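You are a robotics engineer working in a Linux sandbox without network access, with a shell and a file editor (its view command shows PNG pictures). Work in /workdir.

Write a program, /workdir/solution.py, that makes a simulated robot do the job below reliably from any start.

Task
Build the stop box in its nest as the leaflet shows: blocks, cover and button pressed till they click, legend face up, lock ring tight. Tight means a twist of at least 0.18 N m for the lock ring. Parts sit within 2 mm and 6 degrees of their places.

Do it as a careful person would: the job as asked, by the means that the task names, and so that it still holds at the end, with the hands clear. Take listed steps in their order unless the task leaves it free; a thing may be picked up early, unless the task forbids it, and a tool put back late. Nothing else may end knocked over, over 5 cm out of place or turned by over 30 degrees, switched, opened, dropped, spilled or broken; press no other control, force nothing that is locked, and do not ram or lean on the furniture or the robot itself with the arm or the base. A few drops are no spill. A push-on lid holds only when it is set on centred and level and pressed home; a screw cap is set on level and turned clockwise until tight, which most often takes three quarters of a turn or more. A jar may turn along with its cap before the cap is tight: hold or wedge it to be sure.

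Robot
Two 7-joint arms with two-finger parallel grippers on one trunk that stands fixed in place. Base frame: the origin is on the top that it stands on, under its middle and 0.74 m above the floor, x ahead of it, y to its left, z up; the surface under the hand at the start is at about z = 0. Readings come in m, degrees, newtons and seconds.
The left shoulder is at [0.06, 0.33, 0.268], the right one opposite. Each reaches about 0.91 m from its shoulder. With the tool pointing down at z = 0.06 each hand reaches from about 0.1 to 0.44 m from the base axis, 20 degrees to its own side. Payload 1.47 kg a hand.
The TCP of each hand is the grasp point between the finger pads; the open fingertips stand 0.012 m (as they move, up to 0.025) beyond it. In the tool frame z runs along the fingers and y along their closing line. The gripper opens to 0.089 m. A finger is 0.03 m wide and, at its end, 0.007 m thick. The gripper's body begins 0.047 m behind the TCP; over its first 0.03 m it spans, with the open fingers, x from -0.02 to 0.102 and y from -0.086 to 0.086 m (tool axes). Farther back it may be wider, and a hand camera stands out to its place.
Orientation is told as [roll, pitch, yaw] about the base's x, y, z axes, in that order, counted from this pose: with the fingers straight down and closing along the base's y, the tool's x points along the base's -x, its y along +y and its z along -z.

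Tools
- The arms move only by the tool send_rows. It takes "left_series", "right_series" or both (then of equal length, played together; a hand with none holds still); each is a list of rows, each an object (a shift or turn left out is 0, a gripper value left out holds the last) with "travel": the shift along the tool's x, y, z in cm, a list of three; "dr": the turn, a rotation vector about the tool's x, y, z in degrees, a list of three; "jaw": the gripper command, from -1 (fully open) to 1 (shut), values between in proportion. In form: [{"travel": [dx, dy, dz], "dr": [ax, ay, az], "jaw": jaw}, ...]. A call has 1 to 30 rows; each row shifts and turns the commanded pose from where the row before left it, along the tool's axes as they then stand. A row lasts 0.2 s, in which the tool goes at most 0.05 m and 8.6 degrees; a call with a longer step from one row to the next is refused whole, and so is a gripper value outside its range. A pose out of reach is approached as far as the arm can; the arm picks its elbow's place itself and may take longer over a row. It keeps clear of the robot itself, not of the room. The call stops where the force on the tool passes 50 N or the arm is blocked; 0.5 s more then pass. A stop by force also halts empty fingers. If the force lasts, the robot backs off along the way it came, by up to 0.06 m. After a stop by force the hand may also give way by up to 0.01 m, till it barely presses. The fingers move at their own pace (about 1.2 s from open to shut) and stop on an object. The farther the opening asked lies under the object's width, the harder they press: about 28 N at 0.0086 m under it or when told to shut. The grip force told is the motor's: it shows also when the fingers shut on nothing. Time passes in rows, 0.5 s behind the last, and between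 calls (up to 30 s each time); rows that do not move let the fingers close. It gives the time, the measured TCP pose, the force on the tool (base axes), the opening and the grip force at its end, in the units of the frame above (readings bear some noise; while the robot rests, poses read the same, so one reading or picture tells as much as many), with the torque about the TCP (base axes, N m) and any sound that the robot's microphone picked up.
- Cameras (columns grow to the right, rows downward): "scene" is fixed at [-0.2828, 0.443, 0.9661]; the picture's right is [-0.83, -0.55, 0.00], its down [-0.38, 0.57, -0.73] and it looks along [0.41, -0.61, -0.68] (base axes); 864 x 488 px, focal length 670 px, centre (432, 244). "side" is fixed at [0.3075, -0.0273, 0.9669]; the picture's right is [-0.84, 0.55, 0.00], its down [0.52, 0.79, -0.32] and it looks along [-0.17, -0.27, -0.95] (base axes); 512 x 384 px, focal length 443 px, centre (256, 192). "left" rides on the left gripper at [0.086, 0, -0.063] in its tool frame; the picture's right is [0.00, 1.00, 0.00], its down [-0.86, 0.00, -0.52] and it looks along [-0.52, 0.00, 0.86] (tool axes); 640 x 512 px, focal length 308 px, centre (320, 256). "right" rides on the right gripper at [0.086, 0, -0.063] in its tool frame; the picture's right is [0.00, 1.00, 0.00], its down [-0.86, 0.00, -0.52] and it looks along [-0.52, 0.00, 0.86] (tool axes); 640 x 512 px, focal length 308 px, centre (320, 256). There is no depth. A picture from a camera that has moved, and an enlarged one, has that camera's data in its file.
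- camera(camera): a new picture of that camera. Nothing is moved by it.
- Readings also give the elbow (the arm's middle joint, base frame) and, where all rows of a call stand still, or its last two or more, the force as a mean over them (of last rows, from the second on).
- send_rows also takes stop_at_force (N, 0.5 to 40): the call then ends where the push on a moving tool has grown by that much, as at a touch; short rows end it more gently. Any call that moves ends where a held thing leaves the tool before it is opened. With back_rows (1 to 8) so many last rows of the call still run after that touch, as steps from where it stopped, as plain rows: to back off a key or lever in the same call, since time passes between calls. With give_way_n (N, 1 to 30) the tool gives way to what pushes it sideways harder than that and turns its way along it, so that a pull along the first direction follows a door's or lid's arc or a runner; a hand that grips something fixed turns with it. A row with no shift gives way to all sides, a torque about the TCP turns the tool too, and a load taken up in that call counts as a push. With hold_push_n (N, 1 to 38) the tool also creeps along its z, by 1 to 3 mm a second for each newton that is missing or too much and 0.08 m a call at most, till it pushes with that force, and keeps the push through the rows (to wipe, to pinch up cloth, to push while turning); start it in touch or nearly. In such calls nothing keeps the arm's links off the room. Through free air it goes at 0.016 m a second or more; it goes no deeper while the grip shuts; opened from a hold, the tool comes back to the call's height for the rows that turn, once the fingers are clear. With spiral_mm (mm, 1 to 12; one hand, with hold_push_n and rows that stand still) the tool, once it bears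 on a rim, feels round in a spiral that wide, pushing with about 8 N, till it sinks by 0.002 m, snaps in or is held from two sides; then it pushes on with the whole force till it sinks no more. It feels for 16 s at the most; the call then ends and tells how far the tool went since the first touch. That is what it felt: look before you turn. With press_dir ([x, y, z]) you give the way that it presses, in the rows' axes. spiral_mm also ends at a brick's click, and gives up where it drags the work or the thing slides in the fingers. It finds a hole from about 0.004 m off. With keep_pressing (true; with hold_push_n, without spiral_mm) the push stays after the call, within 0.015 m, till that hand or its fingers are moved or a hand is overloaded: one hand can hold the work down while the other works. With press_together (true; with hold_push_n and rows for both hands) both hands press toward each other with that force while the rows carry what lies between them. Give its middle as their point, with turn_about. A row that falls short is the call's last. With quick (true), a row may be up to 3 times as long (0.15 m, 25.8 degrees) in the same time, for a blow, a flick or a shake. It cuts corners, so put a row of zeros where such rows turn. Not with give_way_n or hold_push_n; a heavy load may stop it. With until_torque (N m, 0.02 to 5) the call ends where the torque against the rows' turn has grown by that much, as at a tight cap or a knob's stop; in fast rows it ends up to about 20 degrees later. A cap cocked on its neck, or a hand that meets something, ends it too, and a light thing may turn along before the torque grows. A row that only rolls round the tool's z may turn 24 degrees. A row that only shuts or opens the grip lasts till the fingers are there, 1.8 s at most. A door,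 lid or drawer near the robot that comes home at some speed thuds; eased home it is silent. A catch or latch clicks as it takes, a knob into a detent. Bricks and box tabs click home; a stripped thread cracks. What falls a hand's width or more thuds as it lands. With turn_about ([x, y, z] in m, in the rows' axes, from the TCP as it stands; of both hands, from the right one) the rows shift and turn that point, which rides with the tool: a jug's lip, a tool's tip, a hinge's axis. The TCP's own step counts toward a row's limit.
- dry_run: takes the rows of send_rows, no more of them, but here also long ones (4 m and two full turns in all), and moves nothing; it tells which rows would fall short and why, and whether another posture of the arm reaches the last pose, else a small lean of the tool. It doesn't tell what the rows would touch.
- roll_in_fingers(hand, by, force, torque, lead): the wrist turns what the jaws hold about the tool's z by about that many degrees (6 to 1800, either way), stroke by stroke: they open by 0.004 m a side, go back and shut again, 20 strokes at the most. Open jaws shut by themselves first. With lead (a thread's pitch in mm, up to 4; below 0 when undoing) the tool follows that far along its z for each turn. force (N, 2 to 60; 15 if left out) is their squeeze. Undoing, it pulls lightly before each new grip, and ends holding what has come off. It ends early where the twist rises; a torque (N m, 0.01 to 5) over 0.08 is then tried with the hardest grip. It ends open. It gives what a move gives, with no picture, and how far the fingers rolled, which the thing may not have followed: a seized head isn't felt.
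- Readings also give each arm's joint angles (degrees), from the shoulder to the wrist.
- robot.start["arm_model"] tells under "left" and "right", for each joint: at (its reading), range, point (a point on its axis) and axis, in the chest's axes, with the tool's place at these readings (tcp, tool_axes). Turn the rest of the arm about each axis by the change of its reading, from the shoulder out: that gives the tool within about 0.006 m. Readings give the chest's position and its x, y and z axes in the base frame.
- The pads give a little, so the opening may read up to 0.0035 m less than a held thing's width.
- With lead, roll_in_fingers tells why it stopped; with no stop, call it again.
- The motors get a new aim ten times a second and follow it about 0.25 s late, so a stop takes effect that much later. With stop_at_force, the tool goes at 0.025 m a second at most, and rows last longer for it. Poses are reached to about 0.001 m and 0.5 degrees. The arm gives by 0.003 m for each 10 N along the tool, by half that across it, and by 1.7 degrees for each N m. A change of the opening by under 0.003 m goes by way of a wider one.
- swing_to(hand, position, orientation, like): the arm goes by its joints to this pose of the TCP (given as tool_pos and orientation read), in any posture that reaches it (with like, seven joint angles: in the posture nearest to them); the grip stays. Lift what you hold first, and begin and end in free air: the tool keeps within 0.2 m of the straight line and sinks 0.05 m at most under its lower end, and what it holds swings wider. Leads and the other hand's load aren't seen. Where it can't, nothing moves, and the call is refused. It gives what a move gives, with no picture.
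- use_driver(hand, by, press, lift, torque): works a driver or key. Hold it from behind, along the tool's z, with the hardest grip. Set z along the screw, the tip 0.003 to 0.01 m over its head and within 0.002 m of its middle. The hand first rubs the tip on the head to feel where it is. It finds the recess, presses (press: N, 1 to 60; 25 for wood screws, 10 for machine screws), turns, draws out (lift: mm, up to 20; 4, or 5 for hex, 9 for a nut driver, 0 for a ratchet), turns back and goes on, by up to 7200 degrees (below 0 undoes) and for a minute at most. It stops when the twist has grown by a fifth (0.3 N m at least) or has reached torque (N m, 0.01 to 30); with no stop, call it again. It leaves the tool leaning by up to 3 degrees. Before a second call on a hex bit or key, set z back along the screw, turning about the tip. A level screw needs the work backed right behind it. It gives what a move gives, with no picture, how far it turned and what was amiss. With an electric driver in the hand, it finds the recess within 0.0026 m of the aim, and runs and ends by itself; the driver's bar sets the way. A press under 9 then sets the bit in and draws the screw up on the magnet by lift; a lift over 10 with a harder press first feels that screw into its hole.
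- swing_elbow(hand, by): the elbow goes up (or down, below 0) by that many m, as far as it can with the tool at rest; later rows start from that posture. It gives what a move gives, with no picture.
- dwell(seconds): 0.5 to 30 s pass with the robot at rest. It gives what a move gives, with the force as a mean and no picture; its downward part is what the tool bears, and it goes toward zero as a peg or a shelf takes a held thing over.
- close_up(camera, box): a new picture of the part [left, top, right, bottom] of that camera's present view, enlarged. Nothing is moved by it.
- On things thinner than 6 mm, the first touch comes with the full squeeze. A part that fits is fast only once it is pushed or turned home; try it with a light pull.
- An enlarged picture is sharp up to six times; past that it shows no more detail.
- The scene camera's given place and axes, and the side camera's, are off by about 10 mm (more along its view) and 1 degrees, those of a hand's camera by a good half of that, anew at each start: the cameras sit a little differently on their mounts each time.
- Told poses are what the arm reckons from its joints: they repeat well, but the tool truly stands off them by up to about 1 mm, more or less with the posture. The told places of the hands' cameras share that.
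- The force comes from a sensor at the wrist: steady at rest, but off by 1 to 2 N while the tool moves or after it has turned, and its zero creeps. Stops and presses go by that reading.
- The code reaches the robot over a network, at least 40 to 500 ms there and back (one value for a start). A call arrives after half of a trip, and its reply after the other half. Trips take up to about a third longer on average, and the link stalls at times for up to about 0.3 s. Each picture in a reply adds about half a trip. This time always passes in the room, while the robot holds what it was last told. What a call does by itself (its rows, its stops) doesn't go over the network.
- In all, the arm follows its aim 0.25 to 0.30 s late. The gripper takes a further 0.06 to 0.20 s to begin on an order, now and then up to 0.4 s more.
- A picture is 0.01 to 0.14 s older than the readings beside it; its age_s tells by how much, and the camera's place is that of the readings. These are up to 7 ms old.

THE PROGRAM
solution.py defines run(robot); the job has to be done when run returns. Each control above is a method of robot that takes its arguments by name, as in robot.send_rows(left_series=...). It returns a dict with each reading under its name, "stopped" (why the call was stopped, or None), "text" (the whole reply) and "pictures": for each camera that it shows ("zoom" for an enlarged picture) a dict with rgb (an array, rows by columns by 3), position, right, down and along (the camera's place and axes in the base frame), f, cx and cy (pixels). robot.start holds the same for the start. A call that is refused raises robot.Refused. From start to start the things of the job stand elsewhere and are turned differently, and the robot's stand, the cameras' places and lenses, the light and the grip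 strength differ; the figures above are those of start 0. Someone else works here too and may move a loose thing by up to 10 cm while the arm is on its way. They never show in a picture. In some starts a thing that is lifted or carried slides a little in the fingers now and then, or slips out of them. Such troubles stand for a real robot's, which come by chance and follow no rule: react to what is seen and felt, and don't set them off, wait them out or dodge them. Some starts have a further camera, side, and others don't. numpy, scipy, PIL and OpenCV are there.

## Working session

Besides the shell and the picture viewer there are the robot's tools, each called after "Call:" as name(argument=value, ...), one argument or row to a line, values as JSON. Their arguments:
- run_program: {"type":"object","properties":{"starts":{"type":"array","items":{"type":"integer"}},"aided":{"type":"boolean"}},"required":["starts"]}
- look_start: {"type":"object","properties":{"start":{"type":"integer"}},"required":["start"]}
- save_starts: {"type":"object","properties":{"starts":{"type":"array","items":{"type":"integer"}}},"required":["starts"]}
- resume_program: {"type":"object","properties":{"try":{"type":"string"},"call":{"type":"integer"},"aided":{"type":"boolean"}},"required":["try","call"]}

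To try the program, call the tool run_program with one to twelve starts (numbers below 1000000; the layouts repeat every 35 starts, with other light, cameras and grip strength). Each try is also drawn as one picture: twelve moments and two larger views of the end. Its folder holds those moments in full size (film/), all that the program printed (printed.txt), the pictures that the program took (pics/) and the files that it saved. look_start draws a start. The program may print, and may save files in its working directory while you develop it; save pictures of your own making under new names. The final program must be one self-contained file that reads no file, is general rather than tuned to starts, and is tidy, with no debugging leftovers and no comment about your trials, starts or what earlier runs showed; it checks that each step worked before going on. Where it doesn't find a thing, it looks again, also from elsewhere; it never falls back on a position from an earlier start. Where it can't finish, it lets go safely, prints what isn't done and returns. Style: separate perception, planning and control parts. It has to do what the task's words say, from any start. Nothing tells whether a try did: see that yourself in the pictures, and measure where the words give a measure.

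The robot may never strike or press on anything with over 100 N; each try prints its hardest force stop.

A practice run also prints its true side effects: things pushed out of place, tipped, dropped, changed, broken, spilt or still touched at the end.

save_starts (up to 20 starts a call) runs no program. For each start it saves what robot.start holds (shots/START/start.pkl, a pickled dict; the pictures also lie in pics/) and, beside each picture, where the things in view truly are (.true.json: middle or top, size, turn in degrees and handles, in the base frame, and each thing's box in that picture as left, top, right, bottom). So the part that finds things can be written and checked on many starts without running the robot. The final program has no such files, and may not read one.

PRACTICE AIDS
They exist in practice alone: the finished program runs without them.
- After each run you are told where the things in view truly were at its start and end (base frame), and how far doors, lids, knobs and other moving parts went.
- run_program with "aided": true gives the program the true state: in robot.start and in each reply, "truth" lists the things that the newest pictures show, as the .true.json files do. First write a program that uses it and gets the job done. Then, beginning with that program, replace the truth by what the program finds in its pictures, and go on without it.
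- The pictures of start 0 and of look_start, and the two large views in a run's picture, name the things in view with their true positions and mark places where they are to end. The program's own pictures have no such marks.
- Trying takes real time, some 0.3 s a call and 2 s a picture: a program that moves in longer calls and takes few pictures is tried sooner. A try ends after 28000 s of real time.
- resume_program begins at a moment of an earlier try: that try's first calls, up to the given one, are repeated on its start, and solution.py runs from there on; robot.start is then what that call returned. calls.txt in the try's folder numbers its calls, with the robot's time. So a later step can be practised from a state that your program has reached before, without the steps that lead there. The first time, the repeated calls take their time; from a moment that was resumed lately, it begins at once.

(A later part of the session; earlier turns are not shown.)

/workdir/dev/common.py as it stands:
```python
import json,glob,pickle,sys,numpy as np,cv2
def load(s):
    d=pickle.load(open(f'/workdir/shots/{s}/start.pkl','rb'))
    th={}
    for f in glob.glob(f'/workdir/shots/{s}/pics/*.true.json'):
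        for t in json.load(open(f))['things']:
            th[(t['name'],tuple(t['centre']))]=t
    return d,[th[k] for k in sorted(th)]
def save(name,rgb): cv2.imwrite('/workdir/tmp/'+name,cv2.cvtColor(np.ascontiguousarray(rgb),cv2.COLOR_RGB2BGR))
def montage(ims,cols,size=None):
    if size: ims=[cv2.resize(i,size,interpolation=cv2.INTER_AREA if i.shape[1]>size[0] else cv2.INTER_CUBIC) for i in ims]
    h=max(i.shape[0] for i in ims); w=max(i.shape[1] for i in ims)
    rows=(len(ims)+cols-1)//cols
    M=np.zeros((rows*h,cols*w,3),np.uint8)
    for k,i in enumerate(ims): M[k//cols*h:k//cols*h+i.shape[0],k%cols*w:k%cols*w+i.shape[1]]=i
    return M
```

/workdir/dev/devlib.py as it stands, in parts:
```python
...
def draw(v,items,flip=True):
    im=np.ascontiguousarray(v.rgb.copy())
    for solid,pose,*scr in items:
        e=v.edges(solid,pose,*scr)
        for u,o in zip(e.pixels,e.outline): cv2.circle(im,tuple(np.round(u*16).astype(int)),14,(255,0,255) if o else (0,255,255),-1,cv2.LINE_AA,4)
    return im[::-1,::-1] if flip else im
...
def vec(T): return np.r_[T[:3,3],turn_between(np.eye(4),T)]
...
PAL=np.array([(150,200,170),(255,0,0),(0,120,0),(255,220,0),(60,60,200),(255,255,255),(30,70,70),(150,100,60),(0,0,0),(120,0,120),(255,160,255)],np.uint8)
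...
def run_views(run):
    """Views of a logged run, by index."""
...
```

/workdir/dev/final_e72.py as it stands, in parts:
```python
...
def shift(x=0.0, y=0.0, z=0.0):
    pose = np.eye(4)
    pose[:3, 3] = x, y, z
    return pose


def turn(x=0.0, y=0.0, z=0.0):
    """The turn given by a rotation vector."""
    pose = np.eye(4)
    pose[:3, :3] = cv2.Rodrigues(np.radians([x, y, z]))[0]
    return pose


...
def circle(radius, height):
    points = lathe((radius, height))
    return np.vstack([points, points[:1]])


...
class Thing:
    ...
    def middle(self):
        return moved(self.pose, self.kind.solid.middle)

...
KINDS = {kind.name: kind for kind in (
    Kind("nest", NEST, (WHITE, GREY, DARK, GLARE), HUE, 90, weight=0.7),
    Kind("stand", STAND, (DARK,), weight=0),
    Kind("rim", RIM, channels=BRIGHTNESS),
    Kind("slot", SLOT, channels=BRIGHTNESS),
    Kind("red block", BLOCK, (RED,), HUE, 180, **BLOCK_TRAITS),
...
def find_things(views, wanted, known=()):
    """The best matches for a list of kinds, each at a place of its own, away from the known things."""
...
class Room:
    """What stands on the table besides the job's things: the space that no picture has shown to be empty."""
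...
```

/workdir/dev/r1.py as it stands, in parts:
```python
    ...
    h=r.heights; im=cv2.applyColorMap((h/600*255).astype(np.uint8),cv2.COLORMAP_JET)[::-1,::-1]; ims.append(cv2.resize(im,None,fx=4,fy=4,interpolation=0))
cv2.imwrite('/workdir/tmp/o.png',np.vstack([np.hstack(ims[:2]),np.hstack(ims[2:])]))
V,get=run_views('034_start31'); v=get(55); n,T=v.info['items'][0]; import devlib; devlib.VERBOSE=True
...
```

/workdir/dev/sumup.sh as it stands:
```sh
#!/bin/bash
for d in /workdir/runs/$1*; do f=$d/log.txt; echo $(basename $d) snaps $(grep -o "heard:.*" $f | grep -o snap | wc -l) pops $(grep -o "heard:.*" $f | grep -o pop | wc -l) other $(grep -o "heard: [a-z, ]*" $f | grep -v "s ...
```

```bash
cd /workdir; dev/sumup.sh 082; f() { grep -v "option\|marks\|^view\|^thing\|^    " runs/$1/log.txt | sed -n "/STEP $2/,/STEP $3/p" | cut -c1-150; }; echo; f 082_start305 legend ring; echo; f 082_start307 gland cover; echo; f 082_start316 gland legend
```

```text
082_start305 snaps 5 pops 0 other | presses 1 | aside 2 | tighten 0.0 0.32 0.0 0
082_start306 snaps 5 pops 0 other | presses 1 | aside 1 | tighten -0.01 0.25 0.0 0
082_start307 snaps 5 pops 0 other | presses 1 | aside 2 | tighten -0.01 0.25 0.0 0
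082_start308 snaps 5 pops 0 other | presses 1 | aside 5 | tighten 0.01 0.27 -0.01 0
082_start309 snaps 5 pops 0 other | presses 1 | aside 1 | tighten 0.0 0.27 0.0 0
082_start310 snaps 5 pops 0 other 1 thud | presses 1 | aside 3 | tighten -0.01 0.25 0.0 0
082_start311 snaps 5 pops 0 other | presses 1 | aside 3 | tighten 0.0 0.27 0.0 0
082_start312 snaps 5 pops 0 other | presses 1 | aside 1 | tighten -0.01 0.3 0.0 0
082_start313 snaps 5 pops 0 other | presses 1 | aside 3 | tighten 0.0 0.31 0.0 0
082_start314 snaps 5 pops 0 other 3 thud | presses 0 | aside 4 | tighten 0.0 0.27 0.0 0
082_start315 snaps 5 pops 0 other | presses 2 | aside 1 | tighten 0.01 0.27 -0.01 0
082_start316 snaps 5 pops 0 other | presses 1 | aside 3 | tighten 0.0 0.27 0.0 0

STEP legend
GRASP legend right [360.35 -59.48  16.   -90.05] lean 0 tool [360.35 -59.48  34.65  -0.05] tilt 0 58 73 True cost -3
settle legend 0.9 [-3.  0.]
fit legend [ 0.02  0.24 -0.   -0.   -0.   -0.  ] 1.0
fit legend [-0.04 -0.01 -0.35  0.24 -0.15  0.  ] 0.92
ASKEW legend 0.3 [-0.04 -0.01 13.88]
box [-0.5  0.3 -0. ] yaw -0.2 [1.]
insert [0 0] short by 12.5
insert [-0.75 -0.  ] short by 12.2
insert [0.75 0.  ] short by 13.0
fit legend [-0.02  0.03  0.    0.07 -0.14 -0.  ] 0.92
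ASKEW legend 0.4 [-0.06  0.02 13.88]
box [-1.35  0.31 -0.  ] yaw -0.1 [0.99]
insert [0 0] short by 12.5
insert [-0.9 -0. ] short by 12.5
insert [ 0.  -0.9] short by 12.8
insert [0.9 0. ] short by 12.7
insert [0.  0.9] short by 12.5
fit legend [-0.03  0.01  0.02  0.01 -0.03 -0.  ] 0.93
ASKEW legend 0.4 [-0.1   0.03 13.89]
box [-1.3   0.5  -0.01] yaw -0.2 [0.99]
insert [0 0] short by 12.4
insert [-1.4 -0. ] short by 13.0
insert [-0.7  -1.21] short by 12.5
insert [ 0.7  -1.21] short by 13.0
insert [1.4 0. ] short by 13.5
insert [0.7  1.21] short by 13.7
insert [-0.7   1.21] short by 14.0
fit legend [-0.03  0.01 -0.01 -0.02 -0.02 -0.  ] 0.91
ASKEW legend 0.4 [-0.13  0.04 13.89]
box [-0.94 -0.04 -0.  ] yaw -0.1 [0.99]
insert [0 0] short by 12.5
insert [-2. -0.] short by 13.1
insert [-1.   -1.73] short by 14.0
insert [ 1.   -1.73] short by 13.0
insert [2. 0.] short by 14.0
insert [1.   1.73] short by 13.3
insert [-1.    1.73] short by 14.0
MISHAP the legend did not go in
PUT ASIDE [ 336.74 -223.89    3.34  -70.  ] lean 0 True
GRASP legend right [ 336.74 -223.89    0.    -70.  ] lean 0 tool [ 336.74 -223.89   20.65   20.  ] tilt 0 58 73 True cost -16
settle legend 0.97 [1. 0.]
fit legend [-0.36 -0.21 -0.    0.   -0.    0.  ] 1.0
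fit legend [-0.2   0.18 -1.    0.1   0.52  0.  ] 0.89
ASKEW legend 0.5 [-0.2   0.18 13.22]
box [-0.72  0.4  -0.  ] yaw -0.1 [1.]
insert [0 0] short by 13.3
insert [-0.75 -0.  ] short by 13.7
insert [0.75 0.  ] short by 13.3
fit legend [-0.13 -0.07  0.06  0.    0.11  0.  ] 0.89
ASKEW legend 0.6 [-0.32  0.11 13.28]
box [-1.39  0.38  0.01] yaw -0.2 [1.]
insert [0 0] short by 13.7
insert [-0.9 -0. ] short by 15.2
insert [ 0.  -0.9] short by 14.3
insert [0.9 0. ] short by 1.0
fit legend [-2.39 -0.09 -1.08 -0.   -0.   -0.  ] 1.0
STEP ring

STEP gland
GRASP gland right [ 340.56 -132.49    0.      6.  ] lean 0 tool [ 349.02 -131.6    34.3  -174.  ] tilt 0 26.2 41.2 True cost -7
settle gland 0.95 [0. 0.]
fit gland [-0.07 -0.44 -0.    0.    0.   -0.52] 0.96
fit gland [ 0.01  0.14 -0.2   0.08  0.04  0.04] 0.88
ASKEW gland 0.1 [ 0.01  0.14 17.61]
box [-0.97 -0.12 -0.  ] yaw -0.2 [0.75 0.94 0.89 0.93 1.  ]
insert [0 0] short by 12.9
press 5 at 0.5
fit gland [-0.47  0.23 -0.04 -0.    0.   -0.32] 0.45
MISHAP the gland is not seen on its seat
LEAD gland [ 233.38 -208.55   24.85]
locate gland 1.56 flat 0.90 [ 233.18 -209.11   25.43] lean 2.3 0.0
press 5 at 0.4
fit gland [-0.47  0.23 -0.07 -0.    0.   -0.36] 0.46
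STEP cover

STEP gland
GRASP gland left [ 395.14 -191.35    0.    -66.  ] lean 0 tool [ 395.61 -204.5    28.46 -156.  ] tilt 15 33.8 49.8 False cost 26
MISHAP the fingers did not get hold of the gland
LEAD gland [ 400.13 -202.54   15.  ]
locate gland 1.69 flat 1.62 [ 396.58 -201.33    9.56] lean 0.5 0.0
GRASP gland right [ 406.33 -208.5    -0.    143.54] lean 0 tool [ 391.09 -208.6    29.13   53.54] tilt 45 33.8 49.8 False cost 15
refused 2 [ 361.67 -248.41  150.     53.54] [   9.55  -41.03  -10.29  175.29   63.14   31.7  -105.16]
refused 1 [ 361.67 -248.41  150.     53.54] [   9.55  -41.03  -10.29  175.29   63.14   31.7  -105.16]
refused 0 [ 361.67 -248.41  150.     53.54] [   9.55  -41.03  -10.29  175.29   63.14   31.7  -105.16]
settle gland 0.88 [ 0. -1.]
fit gland [ 0.5   0.28  0.    0.   -0.   -0.46] 0.88
refused 2 [ 311.97 -221.13  150.    -20.  ] [ 61.94 -50.51 -12.   177.92 -66.25  59.07 113.79]
refused 1 [ 248.2  -214.34  101.06   23.18] [ 32.32 -45.75  -7.45 176.56   0.73  47.24   3.29]
refused 0 [ 292.26 -202.57  122.81   37.05] [ 17.51 -43.38  -5.17 175.88  34.21  41.32 -51.95]
refused 2 [ 311.97 -221.13  260.    -20.  ] [ 59.8  -62.27  -2.19 167.19 -48.93  72.    93.33]
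PUT ASIDE [ 316.21 -235.32   -0.27   69.9 ] lean 0 True
GRASP gland right [ 316.21 -235.32    0.     69.9 ] lean 0 tool [ 319.13 -227.34   34.3  -110.1 ] tilt 0 26.2 41.2 True cost -13
settle gland 0.92 [ 0. -1.]
fit gland [ 0.34 -0.22  0.   -0.   -0.    0.52] 0.91
fit gland [-0.04  0.09 -0.42  0.07  0.14  0.15] 0.92
ASKEW gland 0.2 [-0.04  0.09 17.38]
box [-0.37  0.23 -0.  ] yaw -0.1 [0.76 1.   0.96 1.   1.  ]
insert [0 0] short by 13.1
press 5 at 0.7
fit gland [ 0.34 -0.22  0.6  -0.    0.    0.13] 0.74
STEP cover
GRASP cover right [ 498.16 -585.85    0.     12.  ] lean 0 tool [ 494.21 -567.27   39.09  102.  ] tilt 0 68 84 False cost 25
settle cover 0.86 [ 14. -12.]
fit cover [ 0.07  0.09  0.   -0.    0.   -1.32] 1.0
GRASP cover right [ 512.23 -597.76    0.     58.68] lean 0 tool [ 494.84 -587.18   30.46  -31.32] tilt 45 68 84 False cost 26
TIGHT ROUTE 0 0
NO ROUTE [ 494.21 -567.27   94.1   102.  ] [ 452.55 -561.45   85.46  -31.32]
TIGHT ROUTE 0 0
NO ROUTE [ 494.21 -567.27   94.1   102.  ] [ 452.55 -561.45   85.46  -31.32]
GRASP cover right [ 512.23 -597.76    0.     58.68] lean 0 tool [ 491.99 -585.44   32.6   -31.32] tilt 62 68 84 False cost 28
TIGHT ROUTE 0 0
NO ROUTE [ 494.21 -567.27   94.1   102.  ] [ 439.19 -553.31   87.6   -31.32]
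TIGHT ROUTE 0 0
NO ROUTE [ 494.21 -567.27   94.1   102.  ] [ 439.19 -553.31   87.6   -31.32]
GRASP cover right [ 512.23 -597.76    0.     58.68] lean 0 tool [ 488.46 -583.29   30.19  -31.32] tilt 30 68 84 False cost 31
TIGHT ROUTE 0 0
NO ROUTE [ 494.21 -567.27   94.1   102.  ] [ 458.56 -565.1    85.19  -31.32]
TIGHT ROUTE 0 0
NO ROUTE [ 494.21 -567.27   94.1   102.  ] [ 458.56 -565.1    85.19  -31.32]
GRASP cover right [ 512.23 -597.76    0.     58.68] lean 0 tool [ 482.76 -579.83   36.11  -31.32] tilt 45 68 84 False cost 39
TIGHT ROUTE 0 0
NO ROUTE [ 494.21 -567.27   94.1   102.  ] [ 440.47 -554.09   91.11  -31.32]
TIGHT ROUTE 0 0
NO ROUTE [ 494.21 -567.27   94.1   102.  ] [ 440.47 -554.09   91.11  -31.32]
GRASP cover right [ 512.23 -597.76    0.     58.68] lean 0 tool [ 503.95 -592.72   39.88  -31.32] tilt 62 68 84 False cost 41
TIGHT ROUTE 0 0
NO ROUTE [ 494.21 -567.27   94.1   102.  ] [ 451.15 -560.59   94.88  -31.32]
TIGHT ROUTE 0 0
NO ROUTE [ 494.21 -567.27   94.1   102.  ] [ 451.15 -560.59   94.88  -31.32]
GRASP cover right [ 512.23 -597.76    0.     58.68] lean 0 tool [ 491.74 -585.29   36.09  -31.32] tilt 15 68 84 False cost 45
TIGHT ROUTE 0 0
NO ROUTE [ 494.21 -567.27   94.1   102.  ] [ 476.26 -575.87   91.09  -31.32]
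TIGHT ROUTE 0 0
NO ROUTE [ 494.21 -567.27   94.1   102.  ] [ 476.26 -575.87   91.09  -31.32]
GRASP cover right [ 512.23 -597.76    0.     58.68] lean 0 tool [ 498.66 -589.5    47.51  -31.32] tilt 30 68 76 False cost 49
TIGHT ROUTE 0 0
NO ROUTE [ 494.21 -567.27   94.1   102.  ] [ 468.76 -571.31  102.51  -31.32]
TIGHT ROUTE 0 0
NO ROUTE [ 494.21 -567.27   94.1   102.  ] [ 468.76 -571.31  102.51  -31.32]
GRASP cover right [ 512.23 -597.76    0.     58.68] lean 0 tool [ 499.67 -590.12   44.6   -31.32] tilt 45 68 84 False cost 51
TIGHT ROUTE 0 0
NO ROUTE [ 494.21 -567.27   94.1   102.  ] [ 457.39 -564.39   99.6   -31.32]
TIGHT ROUTE 0 0
NO ROUTE [ 494.21 -567.27   94.1   102.  ] [ 457.39 -564.39   99.6   -31.32]
GRASP cover right [ 512.23 -597.76    0.     58.68] lean 0 tool [ 504.12 -592.83   28.36  -31.32] tilt 15 68 76 False cost 58
TIGHT ROUTE 0 0
NO ROUTE [ 494.21 -567.27   94.1   102.  ] [ 488.65 -583.41   83.36  -31.32]
TIGHT ROUTE 0 0
NO ROUTE [ 494.21 -567.27   94.1   102.  ] [ 488.65 -583.41   83.36  -31.32]
GRASP cover right [ 512.23 -597.76    0.     58.68] lean 0 tool [ 509.94 -596.37   32.58  -31.32] tilt 45 68 76 False cost 63
TIGHT ROUTE 0 0
NO ROUTE [ 494.21 -567.27   94.1   102.  ] [ 467.66 -570.63   87.58  -31.32]
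TIGHT ROUTE 0 0
NO ROUTE [ 494.21 -567.27   94.1   102.  ] [ 467.66 -570.63   87.58  -31.32]
GRASP cover right [ 512.23 -597.76    0.     58.68] lean 0 tool [ 507.2  -594.7    30.19  -31.32] tilt 30 68 76 False cost 68
TIGHT ROUTE 0 0
NO ROUTE [ 494.21 -567.27   94.1   102.  ] [ 477.3  -576.5    85.19  -31.32]
TIGHT ROUTE 0 0
NO ROUTE [ 494.21 -567.27   94.1   102.  ] [ 477.3  -576.5    85.19  -31.32]
GRASP cover right [ 512.23 -597.76    0.     58.68] lean 0 tool [ 500.35 -582.93   28.09  128.68] tilt 0 68 88 False cost 69
settle cover 0.85 [0. 0.]
fit cover [ 0.19  0.34  0.    0.   -0.    0.17] 1.0
MISHAP the fingers did not get hold of the cover
LEAD cover [ 512.42 -597.41   15.  ]
TIGHT ROUTE 0 0
NO ROUTE [ 500.52 -582.66   83.1   128.88] [ 412.79 -424.85  252.47  -60.  ]
TIGHT ROUTE 0 0
NO ROUTE [ 500.52 -582.66   83.1   128.88] [ 412.79 -424.85  252.47  -60.  ]
TIGHT ROUTE 0 0
NO ROUTE [ 500.52 -582.66   83.1   128.88] [ 435.56 -553.04  205.32  -30.  ]
TIGHT ROUTE 0 0
NO ROUTE [ 500.52 -582.66   83.1   128.88] [ 435.56 -553.04  205.32  -30.  ]
TIGHT ROUTE 0 0
NO ROUTE [ 500.52 -582.66   83.1   128.88] [ 412.79 -424.85  252.47  120.  ]
TIGHT ROUTE 0 0
NO ROUTE [ 500.52 -582.66   83.1   128.88] [ 412.79 -424.85  252.47  120.  ]
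TIGHT ROUTE 5 -2.4916581137699496
locate cover 1.61 flat 1.48 [ 519.02 -598.79   32.12] lean 1.8 0.0
GRASP cover right [ 518.85 -598.57   -0.     50.57] lean 0 tool [ 500.33 -583.34   36.09  140.57] tilt 15 68 84 False cost 55
TIGHT ROUTE 0 0
NO ROUTE [ 377.43 -363.61  336.74  120.  ] [ 486.34 -571.83   91.09  140.57]
TIGHT ROUTE 0 0
NO ROUTE [ 377.43 -363.61  336.74  120.  ] [ 486.34 -571.83   91.09  140.57]
GRASP cover right [ 518.85 -598.57   -0.     50.57] lean 0 tool [ 511.53 -592.54   28.36  140.57] tilt 15 68 76 False cost 67
TIGHT ROUTE 0 0
NO ROUTE [ 377.43 -363.61  336.74  120.  ] [ 497.53 -581.04   83.36  140.57]
TIGHT ROUTE 0 0
NO ROUTE [ 377.43 -363.61  336.74  120.  ] [ 497.53 -581.04   83.36  140.57]
GRASP cover right [ 518.85 -598.57   -0.     50.57] lean 0 tool [ 504.18 -586.5    45.09  140.57] tilt 0 68 84 False cost 75
TIGHT ROUTE 0 0
NO ROUTE [ 377.43 -363.61  336.74  120.  ] [ 504.18 -586.5   100.09  140.57]
TIGHT ROUTE 0 0
NO ROUTE [ 377.43 -363.61  336.74  120.  ] [ 504.18 -586.5   100.09  140.57]
GRASP cover right [ 518.85 -598.57   -0.     50.57] lean 0 tool [ 513.13 -593.86   47.68  140.57] tilt 15 68 84 False cost 86
TIGHT ROUTE 0 0
NO ROUTE [ 377.43 -363.61  336.74  120.  ] [ 499.13 -582.35  102.68  140.57]
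TIGHT ROUTE 0 0
NO ROUTE [ 377.43 -363.61  336.74  120.  ] [ 499.13 -582.35  102.68  140.57]
GRASP cover right [ 518.85 -598.57   -0.     50.57] lean 0 tool [ 506.91 -588.75   32.79  -39.43] tilt 30 68 76 False cost 88
settle cover 0.89 [0. 0.]
fit cover [-0.18 -0.28  0.    0.   -0.   -0.31] 0.97
PUT ASIDE [ 224.7  -527.91    0.07   90.15] lean 0 True
GRASP cover right [ 224.7  -527.91    0.     90.15] lean 0 tool [ 224.7  -527.91   31.89    0.15] tilt 0 68 83 True cost 1
settle cover 0.87 [-1.  0.]
fit cover [-0.22  0.21 -0.   -0.    0.    0.35] 1.0
fit cover [-0.3   0.11 -0.35  0.1   0.53  0.08] 1.0
ASKEW cover 0.5 [-0.3   0.11 11.56]
box [0.2  0.56 0.  ] yaw 0.1 [0.97 0.   0.74 0.71 0.65]
insert [0 0] short by 0.9
fit cover [-0.2  -0.97 -0.11 -0.    0.   -0.15] 1.0
STEP legend
```

```bash
cd /workdir && grep "^calibrate" runs/082_start305/log.txt; grep "^box\|^insert\|^STEP\|^fit\|PUT" runs/082_start305/log.txt | head -50 | cut -c1-120;  sed -n "/STEP legend/,/STEP ring/p" runs/082_start305/log.txt | cut -c1-150 | head -40
```

```text
calibrate 0.8322368421052632 [ 333.72 -365.17    0.    -90.01] (array([-1.38, -0.6 , -0.08,  0.32, -0.33, -0.24,  4.08, -3.36, -0.01, -0.01,  0.34, -0.01, -0.01, -0.01]), array([  8.64,   9.51,  31.02, 211.07], dtype=float32))
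calibrate 0.8800293605915616 [ 333.24 -365.16    0.    -90.05] (array([-1.56, -0.17, -0.27,  0.39, -0.31, -0.19, -0.01, -0.48, -0.04, -0.02, -0.31, -0.04, -0.48, -0.02]), array([ 15.66,  17.54,  29.03, 216.62], dtype=float32))
STEP red block
fit red block [ 0.29 -0.36  0.    0.   -0.    1.36] 1.0
fit red block [-0.04  0.13 -0.64 -0.05  0.03  0.05] 0.91
box [-0.24 -0.24  0.  ] yaw -0.0 [0.9  0.53]
insert [0 0] short by 0.6
fit red block [ 0.38 -0.26  0.38 -0.   -0.   -0.03] 0.97
STEP green block
fit green block [-0.38  0.02 -0.   -0.    0.   -0.98] 1.0
fit green block [-0.   -0.08 -0.62 -0.1   0.17 -0.07] 0.96
box [ 0.07 -0.49 -0.  ] yaw -0.3 [0.98 0.53 0.83]
insert [0 0] short by 0.6
fit green block [ 0.3  -0.06  0.73 -0.   -0.   -0.1 ] 0.84
STEP red block
fit red block [ 0.43 -0.23  0.    0.   -0.   -0.85] 1.0
fit red block [-0.08 -0.   -1.03  0.05 -0.28  0.01] 0.82
fit red block [-0.16  0.   -0.93  0.06 -0.34  0.01] 0.82
fit red block [-0.89  0.03 -0.49  0.11  0.29  0.01] 0.91
box [ 0.17 -0.15 -0.  ] yaw -0.5 [1.   0.53 0.   0.6 ]
insert [0 0] short by 1.5
fit red block [ 0.41  0.2   0.68 -0.   -0.   -0.29] 0.91
STEP gland
fit gland [-0.01 -0.08  0.    0.   -0.    1.82] 0.8
fit gland [ 0.05 -0.06 -0.27 -0.06 -0.2  -0.12] 0.86
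box [-0.78 -0.48 -0.  ] yaw -0.3 [0.71 0.79 1.   0.   0.46]
insert [0 0] short by 13.4
fit gland [ 0.41 -0.28  1.09  0.   -0.   -0.18] 0.91
STEP cover
fit cover [-0.23  0.01 -0.    0.   -0.    0.31] 0.97
PUT ASIDE [ 287.8  -223.87    0.2    20.17] lean 0 True
fit cover [ 0.06 -0.29  0.    0.   -0.   -0.12] 1.0
fit cover [-0.36  0.02 -0.56  0.15  0.61  0.07] 1.0
box [-0.13  0.27 -0.  ] yaw -0.0 [0.94 0.   0.77 0.71 0.64]
insert [0 0] short by 1.0
fit cover [-0.85 -0.31  0.   -0.   -0.   -0.1 ] 1.0
STEP legend
fit legend [ 0.02  0.24 -0.   -0.   -0.   -0.  ] 1.0
fit legend [-0.04 -0.01 -0.35  0.24 -0.15  0.  ] 0.92
box [-0.5  0.3 -0. ] yaw -0.2 [1.]
insert [0 0] short by 12.5
insert [-0.75 -0.  ] short by 12.2
insert [0.75 0.  ] short by 13.0
fit legend [-0.02  0.03  0.    0.07 -0.14 -0.  ] 0.92
box [-1.35  0.31 -0.  ] yaw -0.1 [0.99]
insert [0 0] short by 12.5
insert [-0.9 -0. ] short by 12.5
insert [ 0.  -0.9] short by 12.8
insert [0.9 0. ] short by 12.7
insert [0.  0.9] short by 12.5
fit legend [-0.03  0.01  0.02  0.01 -0.03 -0.  ] 0.93
box [-1.3   0.5  -0.01] yaw -0.2 [0.99]
STEP legend
GRASP legend right [360.35 -59.48  16.   -90.05] lean 0 tool [360.35 -59.48  34.65  -0.05] tilt 0 58 73 True cost -3
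    318.6 r send_ 2 [ 333.  -365.6  150.1    0.1] F [-0.1  0.  -0.3] tz 0.0 gap 84.5 0.1 J [-34   0 160  -7]
    319.8 r send_ 1 [ 333.3 -365.4  151.     0.1] F [-0.2 -0.1 -0.2] tz 0.0 gap 73.2 0.0 J [-34   0 160  -7]
    321.4 r swing 0 [ 243.6 -364.7  149.4    0.1] F [ 0.2 -0.3 -0.2] tz -0.01 gap 73.2 0.1 J [-62  -8 174  -4]
    324.3 r swing 0 [360.7 -60.5 149.4  -0.1] F [-0.1  0.  -0.1] tz 0.0 gap 73.2 0.1 J [ -6   2 138  42]
    325.9 r send_ 3 [360.1 -60.5  89.4   0. ] F [-0.1 -0.2 -0.3] tz -0.01 gap 73.2 0.0 J [  1   3 142  42]
view 31
settle legend 0.9 [-3.  0.]
fit legend [ 0.02  0.24 -0.   -0.   -0.   -0.  ] 1.0
    329.2 r dwell 0 [360.5 -60.9  89.8  -0. ] F [ 0.  -0.2 -0.2] tz 0.0 gap 73.2 0.1 J [  1   3 142  42]
    330.2 r send_ 1 [357.1 -60.1  89.9   0. ] F [ 0.1 -0.1 -0.1] tz 0.01 gap 73.2 0.0 J [  0   3 142  42]
    334.1 r send_ 11 [358.1 -59.1  34.9  -0. ] F [ 0.   0.1 -0.1] tz 0.0 gap 73.2 0.1 J [  9   3 143  43]
    335.6 r send_ 1 [358.1 -59.1  35.   -0. ] F [-0.2  0.   0.4] tz 0.0 gap 57.6 19.3 J [  9   3 143  43]
    337.1 r send_ 3 [357.8 -59.3  39.5  -0. ] F [ 0.  -0.3  0. ] tz 0.0 gap 57.6 19.2 J [  8   3 143  43]
    338.9 r send_ 5 [357.6 -59.7  89.2  -0. ] F [-0.1 -0.2  0. ] tz 0.0 gap 57.6 19.0 J [  1   4 142  42]
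    341.4 r send_ 7 [357.2 -59.5 260.3  -0.1] F [-0.2 -0.2 -0.2] tz 0.0 gap 57.6 19.2 J [-14   4 126  42]
    343.4 r swing 0 [ 333.9 -364.8  259.7   -0.1] F [-0.1 -0.1 -0.2] tz 0.0 gap 57.6 18.6 J [-41   0 146  -7]
    345.7 r send_ 6 [ 333.9 -364.7  130.4   -0. ] F [ 0.  -0.1 -0.2] tz 0.0 gap 57.6 18.9 J [-32   0 163  -7]
    347.1 r send_ 3 [ 334.2 -364.7  115.3   -0. ] F [-0.1  0.2 -0.1] tz -0.01 gap 57.6 19.0 J [-29   0 164  -7]
view 32
view 33
fit legend [-0.04 -0.01 -0.35  0.24 -0.15  0.  ] 0.92
ASKEW legend 0.3 [-0.04 -0.01 13.88]
box [-0.5  0.3 -0. ] yaw -0.2 [1.]
    349.8 r dwell 0 [ 334.1 -364.7  115.4   -0. ] F [-0.1  0.   0. ] tz -0.01 gap 57.6 18.8 J [-29   0 164  -7]
    350.8 r send_ 1 [ 333.5 -365.7  115.5   -0.1] F [-0.2  0.  -0.1] tz -0.01 gap 57.6 19.1 J [-29  -1 164  -7]
    354.2 r send_ 19 [ 333.7 -365.4   93.2   -0. ] F [-0.3  0.2  0.5] tz -0.02 gap 57.6 18.8 J [-25  -1 166  -7] stopped in row 13 (right hand): the f
insert [0 0] short by 12.5
    355.9 r dwell 0 [ 333.7 -365.4   93.2   -0. ] F [-0.3  0.1  0.3] tz -0.01 gap 57.6 19.0 J [-25  -1 166  -7]
    356.9 r send_ 1 [ 333.4 -365.4   96.8   -0. ] F [0.2 0.  0. ] tz 0.01 gap 57.6 19.3 J [-26  -1 166  -7]
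    358.7 r dwell 0 [ 333.4 -365.5   96.7   -0. ] F [ 0.2  0.1 -0.1] tz 0.01 gap 57.6 18.6 J [-26  -1 166  -7]
    359.7 r send_ 1 [ 332.5 -365.1   96.5   -0.5] F [0.2 0.  0. ] tz 0.01 gap 57.6 19.2 J [-26   0 166  -6]
    361.3 r send_ 9 [ 332.7 -365.7   92.9   -0.5] F [-0.3 -0.1 -0.1] tz -0.01 gap 57.6 18.9 J [-26  -1 166  -6] stopped in row 4 (right hand): the for
insert [-0.75 -0.  ] short by 12.2
    363.1 r dwell 0 [ 332.2 -365.2   93.1   -0.5] F [ 0.3 -0.3  0.1] tz -0.01 gap 57.6 18.9 J [-26  -1 166  -6]
    364.1 r send_ 1 [ 331.9 -365.1   96.    -0.5] F [-0.2 -0.1  0. ] tz -0.03 gap 57.6 19.1 J [-26  -1 166  -6]
    365.9 r dwell 0 [ 332.1 -365.2   96.    -0.5] F [-0.1 -0.3 -0.1] tz -0.02 gap 57.6 18.6 J [-26  -1 166  -6]
    366.9 r send_ 1 [ 333.6 -364.7   95.9   -0. ] F [-0.1 -0.1 -0.1] tz -0.01 gap 57.6 19.1 J [-26   0 166  -6]
    368.4 r send_ 9 [ 333.3 -364.5   93.7   -0. ] F [-0.2  0.1  0.4] tz 0.0 gap 57.6 19.6 J [-26   0 166  -6] stopped in row 4 (right hand): the force
```

```bash
cd /workdir && cat > /tmp/st.py <<'E'
import glob,re,collections
C=collections.defaultdict(collections.Counter); odd=[]
for d in sorted(glob.glob('runs/0[6-8]*_start*')):
    try: L=open(d+'/log.txt').read().split('\n')
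    except: continue
    step=None; n=0; seq=[]
    def flush():
        if step and seq:
            C[step][min(len(seq),9)]+=1
            if len(seq)>1: odd.append((d[5:],step,seq[:]))
    for l in L:
        if l.startswith('STEP'): flush(); step=l[5:]; seq=[]
        elif l.startswith('insert'): seq.append(re.sub(r'\s+',' ',l[7:].replace('short by ','')))
    flush()
for k,c in C.items(): print(k,sorted(c.items()))
for o in odd:
    if o[1]=='legend': print(o[0],o[1],len(o[2]),o[2][:1],o[2][-1:])
E
python3 /tmp/st.py; sed -n "/STEP legend/,/STEP ring/p" runs/082_start305/log.txt | grep -B1 "^insert" | grep -v "^--" | cut -c1-90 | paste - - | awk '{$1="";print}' | cut -c1-150
```

```text
red block [(1, 192), (2, 16), (3, 4), (5, 1), (8, 1)]
green block [(1, 94), (2, 5), (3, 4), (4, 4)]
gland [(1, 81), (2, 6), (3, 14), (4, 2), (6, 1), (7, 1), (8, 1), (9, 1)]
cover [(1, 101), (2, 3), (3, 1), (4, 1)]
legend [(1, 79), (2, 11), (3, 3), (4, 7), (6, 1), (9, 3)]
ring [(1, 97), (2, 2), (4, 1)]
button [(1, 98), (2, 5)]
061_start224 legend 2 ['[0 0] 12.3'] ['[-0.75 -0. ] 2.9']
061_start227 legend 2 ['[0 0] 13.0'] ['[-0.75 -0. ] 3.8']
069_start250 legend 4 ['[0 0] 12.9'] ['[0 0] 3.9']
069_start258 legend 2 ['[0 0] 12.0'] ['[-0.75 -0. ] 3.1']
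070_start249 legend 2 ['[0 0] 12.0'] ['[-0.75 -0. ] 3.5']
070_start266 legend 4 ['[0 0] 12.7'] ['[0 0] 3.8']
070_start267 legend 2 ['[0 0] 12.3'] ['[-0.75 -0. ] 3.8']
071_start242 legend 15 ['[0 0] 12.4'] ['[-0.7 1.21] 4.6']
071_start244 legend 2 ['[0 0] 12.9'] ['[-0.75 -0. ] 4.0']
071_start249 legend 2 ['[0 0] 12.4'] ['[-0.75 -0. ] 3.8']
071_start264 legend 3 ['[0 0] 12.6'] ['[0.75 0. ] 3.3']
074_start21 legend 2 ['[0 0] 12.4'] ['[-0.75 -0. ] 3.6']
074_start3 legend 4 ['[0 0] 12.2'] ['[0 0] 3.8']
074_start33 legend 4 ['[0 0] 12.6'] ['[0 0] 3.3']
074_start6 legend 3 ['[0 0] 12.4'] ['[0.75 0. ] 3.6']
074_start9 legend 6 ['[0 0] 13.1'] ['[ 0. -0.9] 3.5']
079_start288 legend 2 ['[0 0] 12.4'] ['[-0.75 -0. ] 3.5']
081_start297 legend 2 ['[0 0] 11.7'] ['[-0.75 -0. ] 3.9']
081_start299 legend 4 ['[0 0] 13.0'] ['[0 0] 3.9']
081_start303 legend 9 ['[0 0] 12.4'] ['[0 0] 3.4']
082_start305 legend 29 ['[0 0] 12.5'] ['[0.9 0. ] 1.0']
082_start307 legend 4 ['[0 0] 12.3'] ['[0 0] 3.7']
082_start310 legend 4 ['[0 0] 13.1'] ['[0 0] 4.0']
082_start312 legend 2 ['[0 0] 12.2'] ['[-0.75 -0. ] 3.1']
082_start316 legend 3 ['[0 0] 13.1'] ['[0.75 0. ] 4.1']
 r send_ 19 [ 333.7 -365.4 93.2 -0. ] F [-0.3 0.2 0.5] tz -0.02 gap 57.6 18 insert [0 0] short by 12.5
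 r send_ 9 [ 332.7 -365.7 92.9 -0.5] F [-0.3 -0.1 -0.1] tz -0.01 gap 57.6 18. insert [-0.75 -0. ] short by 12.2
 r send_ 9 [ 333.3 -364.5 93.7 -0. ] F [-0.2 0.1 0.4] tz 0.0 gap 57.6 19.6 insert [0.75 0. ] short by 13.0
 r send_ 18 [ 333. -365.8 93.2 -0. ] F [-0.6 0.1 0.3] tz 0.0 gap 57.6 19.4 insert [0 0] short by 12.5
 r send_ 9 [ 332. -365.7 93.2 -0.5] F [ 0.6 0.4 -0.2] tz -0.02 gap 57.6 19. insert [-0.9 -0. ] short by 12.5
 r send_ 9 [ 332.4 -364.8 93.5 -0. ] F [-0.5 -0.4 0.5] tz 0.0 gap 57.6 19.6 insert [ 0. -0.9] short by 12.8
 r send_ 9 [ 332.9 -365.1 93.4 -0. ] F [-0.3 0. 0.3] tz 0.0 gap 57.6 19.5 insert [0.9 0. ] short by 12.7
 r send_ 9 [ 332.3 -365.8 93.2 0. ] F [-0.1 0.4 -0.2] tz -0.01 gap 57.6 18. insert [0. 0.9] short by 12.5
 r send_ 18 [ 332.8 -365.8 93.1 -0.5] F [-0.4 0.1 0.5] tz 0.0 gap 57.6 19.4 insert [0 0] short by 12.4
 r send_ 9 [ 331. -365.9 93.7 0. ] F [ 0.8 1.1 -0.3] tz 0.01 gap 57.6 18.9 insert [-1.4 -0. ] short by 13.0
 r send_ 10 [ 332.1 -365. 93.2 -0. ] F [ 0.4 0.2 -0.4] tz -0.01 gap 57.6 19 insert [-0.7 -1.21] short by 12.5
 r send_ 9 [ 332.8 -363.9 93.7 -0.5] F [-0.2 -0.3 0.3] tz 0.01 gap 57.6 19.3 insert [ 0.7 -1.21] short by 13.0
 r send_ 10 [ 333.5 -366. 94.2 -0.2] F [-0.3 0.3 0.1] tz 0.0 gap 57.6 19.4 insert [1.4 0. ] short by 13.5
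 r send_ 10 [ 332.9 -366.6 94.4 -0.2] F [0.1 0.2 0.3] tz 0.01 gap 57.6 18.3 J insert [0.7 1.21] short by 13.7
 r send_ 10 [ 331.9 -367.3 94.7 -0.2] F [-0.1 0.1 0.5] tz -0.01 gap 57.6 18 insert [-0.7 1.21] short by 14.0
 r send_ 19 [ 332.9 -364.3 93.2 -0.2] F [-0.4 -0.2 0.4] tz 0.0 gap 57.6 19.2 insert [0 0] short by 12.5
 r send_ 9 [ 331.4 -365.1 93.8 -0.2] F [0.4 0.4 0.3] tz 0.02 gap 57.6 19.6 J insert [-2. -0.] short by 13.1
 r send_ 10 [ 331.6 -363.2 94.7 -0.2] F [ 0.6 -0.1 0. ] tz 0.01 gap 57.6 19. insert [-1. -1.73] short by 14.0
 r send_ 10 [ 333.2 -364.1 93.7 -0.2] F [ 0. 0. -0.1] tz 0.0 gap 57.6 19.4 insert [ 1. -1.73] short by 13.0
 r send_ 10 [ 335.4 -364.5 94.7 -0.2] F [0.2 0.2 0.5] tz 0.01 gap 57.6 20.0 J insert [2. 0.] short by 14.0
 r send_ 10 [ 333.4 -366.4 94. -0.2] F [ 0. -0.1 0.2] tz 0.0 gap 57.6 18.8 insert [1. 1.73] short by 13.3
 r send_ 10 [ 331.7 -367.2 94.7 -0.2] F [0.1 0.1 0.5] tz 0.01 gap 57.6 18.6 J insert [-1. 1.73] short by 14.0
 r send_ 19 [ 333.8 -365.3 96.2 -0.4] F [ 0. -0.3 0.1] tz -0.01 gap 57.6 20 insert [0 0] short by 13.3
 r send_ 10 [ 332.7 -365.2 96.6 0.1] F [0.4 0.3 0. ] tz 0.0 gap 57.6 20.9 J insert [-0.75 -0. ] short by 13.7
 r send_ 10 [ 333.3 -365.6 96.2 -0.4] F [ 0.2 0.4 -0.1] tz -0.01 gap 57.6 20 insert [0.75 0. ] short by 13.3
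 r send_ 18 [ 332.6 -365.3 96.7 0.1] F [ 0.5 -0.4 0.1] tz 0.0 gap 57.6 20.6 insert [0 0] short by 13.7
 r send_ 10 [ 331.3 -365.7 98.2 -0.4] F [0.3 0. 0.6] tz 0.01 gap 57.6 21.2 J insert [-0.9 -0. ] short by 15.2
 r send_ 11 [ 333. -364.1 97.3 -0.4] F [ 0.6 -0.5 0. ] tz 0.0 gap 57.6 21.4 insert [ 0. -0.9] short by 14.3
 r send_ 10 [ 333.4 -365.1 84. 0.1] F [-0.1 0.2 0.7] tz 0.0 gap 57.6 21.6 insert [0.9 0. ] short by 1.0
```

```bash
cd /workdir/dev && cat > /tmp/v.py <<'E'
from devlib import *
V,get=run_views('082_start305')
L=open('/workdir/runs/082_start305/log.txt').read()
seg=L[L.index('STEP legend'):L.index('STEP ring')]
import re
ids=[int(x) for x in re.findall(r'^view (\d+)',seg,re.M)]; print(ids)
ims=[]
for i in (32,33,ids[-3],ids[-2],ids[-1]):
    v=get(i); items=[(KINDS[n].solid,p) for n,p in V[i].get('items',[])]
    ims.append(cv2.resize(np.ascontiguousarray(draw(v,items)),(640,512)))
ims.append(np.zeros_like(ims[0]))
cv2.imwrite('/tmp/o.png',np.vstack([np.hstack(ims[:3]),np.hstack(ims[3:])])[...,::-1])
E
PYTHONPATH=.:$PYTHONPATH python3 /tmp/v.py
```

```text
[31, 32, 33, 34, 35, 36, 37, 38, 39, 40, 41, 42, 43, 44, 45]
```

View /tmp/o.png

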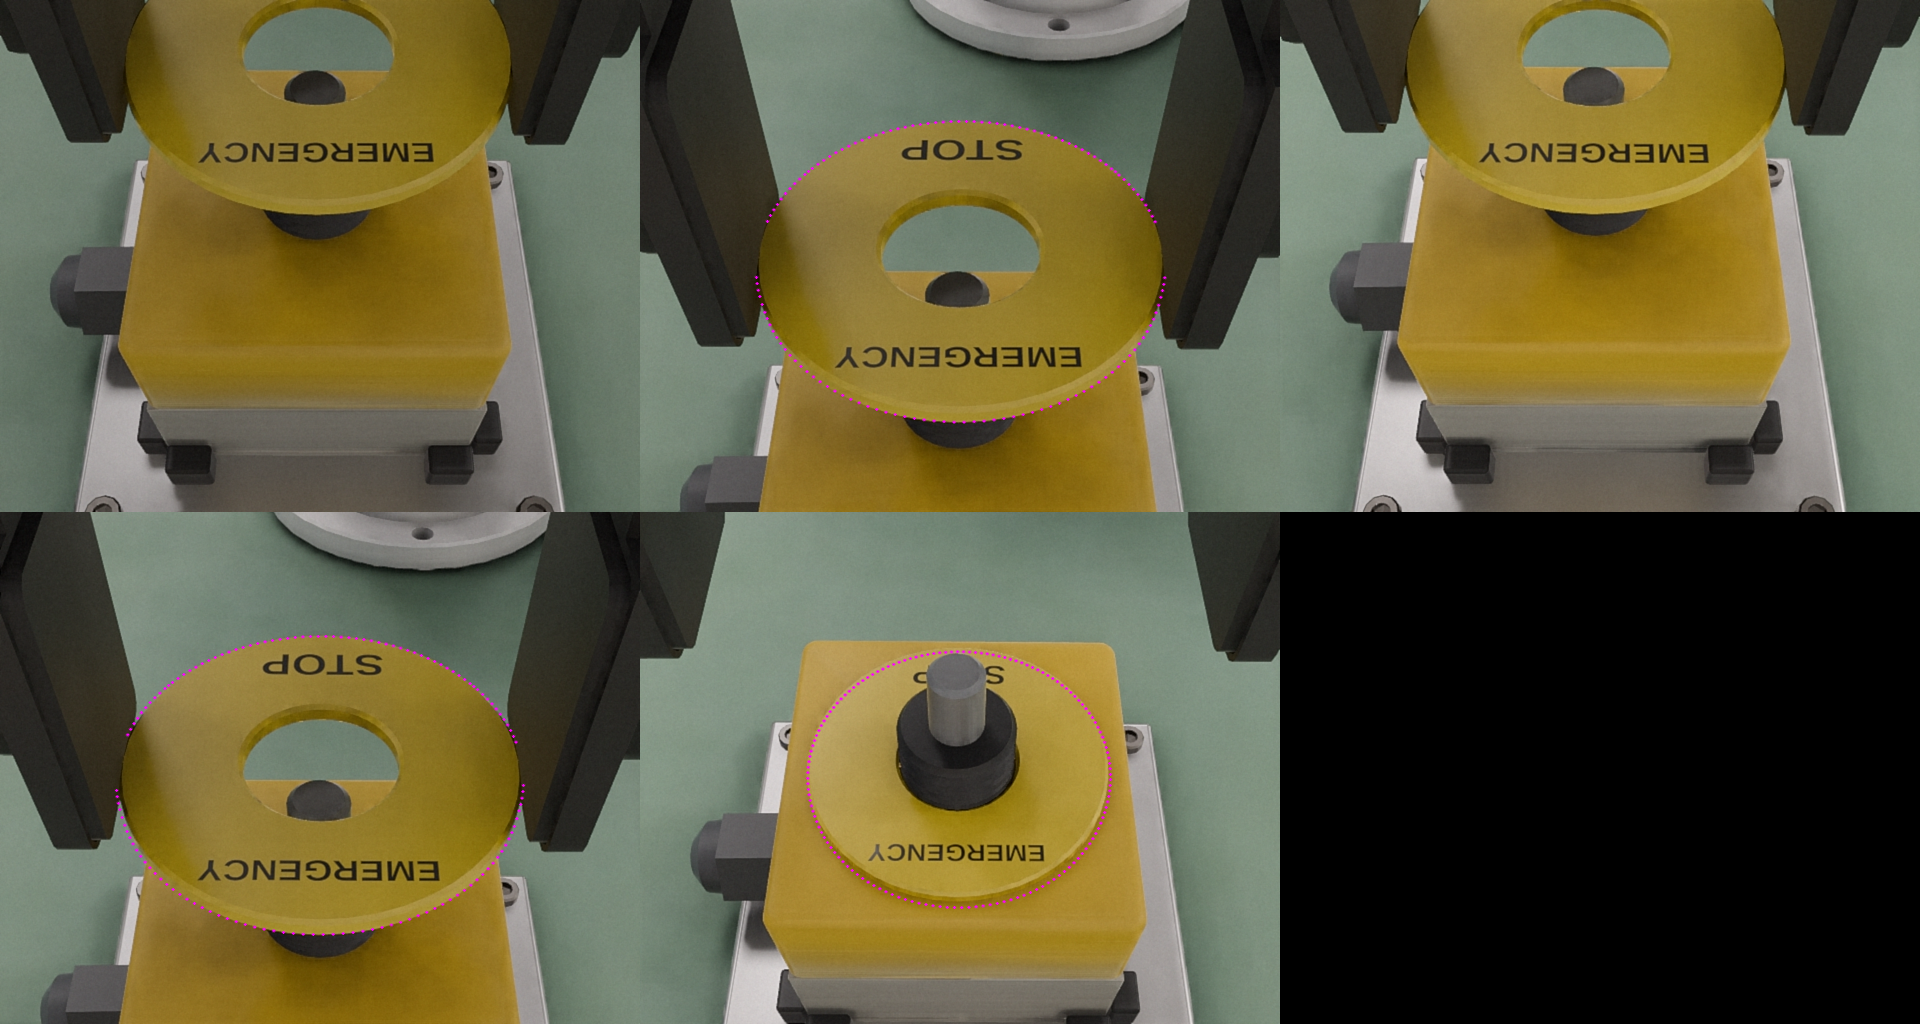

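```bash
cd /workdir/dev && grep "^thing\|^calib" ../runs/082_start316/log.txt | head -12 | cut -c1-100; cat > /tmp/v.py <<'E'
from devlib import *
V,get=run_views('082_start316')
views=[get(i) for i in range(6)]
cam=views[0].camera
for v in views: v.camera=cam
kinds=[KINDS[n] for n in ["red block", "green block", "red block", "gland", "cover", "legend", "ring", "button"]]
nest=shift(333,-365,0)@turn(z=-90)
fixed=[Thing(KINDS['nest'],nest)]
loose=find_things(views,kinds,fixed)
for t in loose: print(t.kind.name,vec(t.pose),t.score)
room=Room(views,fixed+loose)
h=np.clip(room.heights/300*255,0,255).astype(np.uint8)
im=cv2.applyColorMap(h,cv2.COLORMAP_JET)[...,::-1].copy(); im[room.heights==600]=(255,255,255); im[room.heights==0]=0
im=cv2.resize(im,None,fx=5,fy=5,interpolation=cv2.INTER_NEAREST)
def P(x,y): return (int((y+880)/8*5+2),int((x+160)/8*5+2))
for t in loose: cv2.circle(im,P(*t.middle[:2]),int(t.kind.solid.radius/8*5),(0,255,0),1)
cv2.circle(im,P(512,-597),28,(255,0,255),2)
im=im[::-1,::-1]
top=np.hstack([np.ascontiguousarray(draw(v,[(t.kind.solid,t.pose) for t in loose if t.kind.name=='cover'],False)) for v in views[:2]])
lab=np.hstack([PAL[v.colours] for v in views[:2]])
out=np.zeros((512*2+600,1280,3),np.uint8); out[:512]=top; out[512:1024]=lab; out[1024:,:im.shape[1]]=im
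cv2.imwrite('/tmp/o.png',out[...,::-1])
E
PYTHONPATH=.:$PYTHONPATH python3 /tmp/v.py
```

```text
calibrate 0.8388157894736843 [ 333.46 -365.3     0.    -89.93] (array([ 2.84, -2.3 , -7.26, -0.02, -
calibrate 0.8785051768766178 [ 333.29 -364.81    0.    -89.96] (array([ 2.69, -2.92, -7.38, -0.12, -
thing red block [ 289.89 -219.14    0.     51.  ] 0.9
thing green block [ 204.28 -334.11    0.     27.  ] 0.87
thing red block [160.36  24.8    0.    75.  ] 0.85
thing gland [ 395.14 -191.35    0.    -66.  ] 0.75
thing cover [ 498.16 -585.85    0.     12.  ] 0.69
thing legend [359.08 -59.49  16.   -89.96] 0.89
thing ring [ 380.96 -464.39    0.      0.  ] 0.71
thing button [ 315.57 -474.92    0.      0.  ] 0.93
thing gland [ 406.33 -208.5    -0.    143.54] 0
thing cover [ 498.16 -585.85    0.     12.  ] 0.69
red block [160.06  24.87   0.     0.     0.    75.  ] 0.8581263709158277
green block [ 204.28 -334.11    0.      0.      0.     27.  ] 0.8711272504858725
red block [ 289.89 -219.14    0.      0.      0.     51.  ] 0.9000965641247094
gland [ 394.65 -191.57    0.      0.      0.    -63.  ] 0.7513505935330282
cover [ 498.16 -585.85    0.      0.      0.     12.  ] 0.688669718594318
legend [359.07 -60.32  16.     0.     0.     0.  ] 0.8906441404597754
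ring [ 380.84 -464.36    0.      0.      0.      0.  ] 0.7067217592953643
button [ 315.57 -474.92    0.      0.      0.      0.  ] 0.9299809879625377
```

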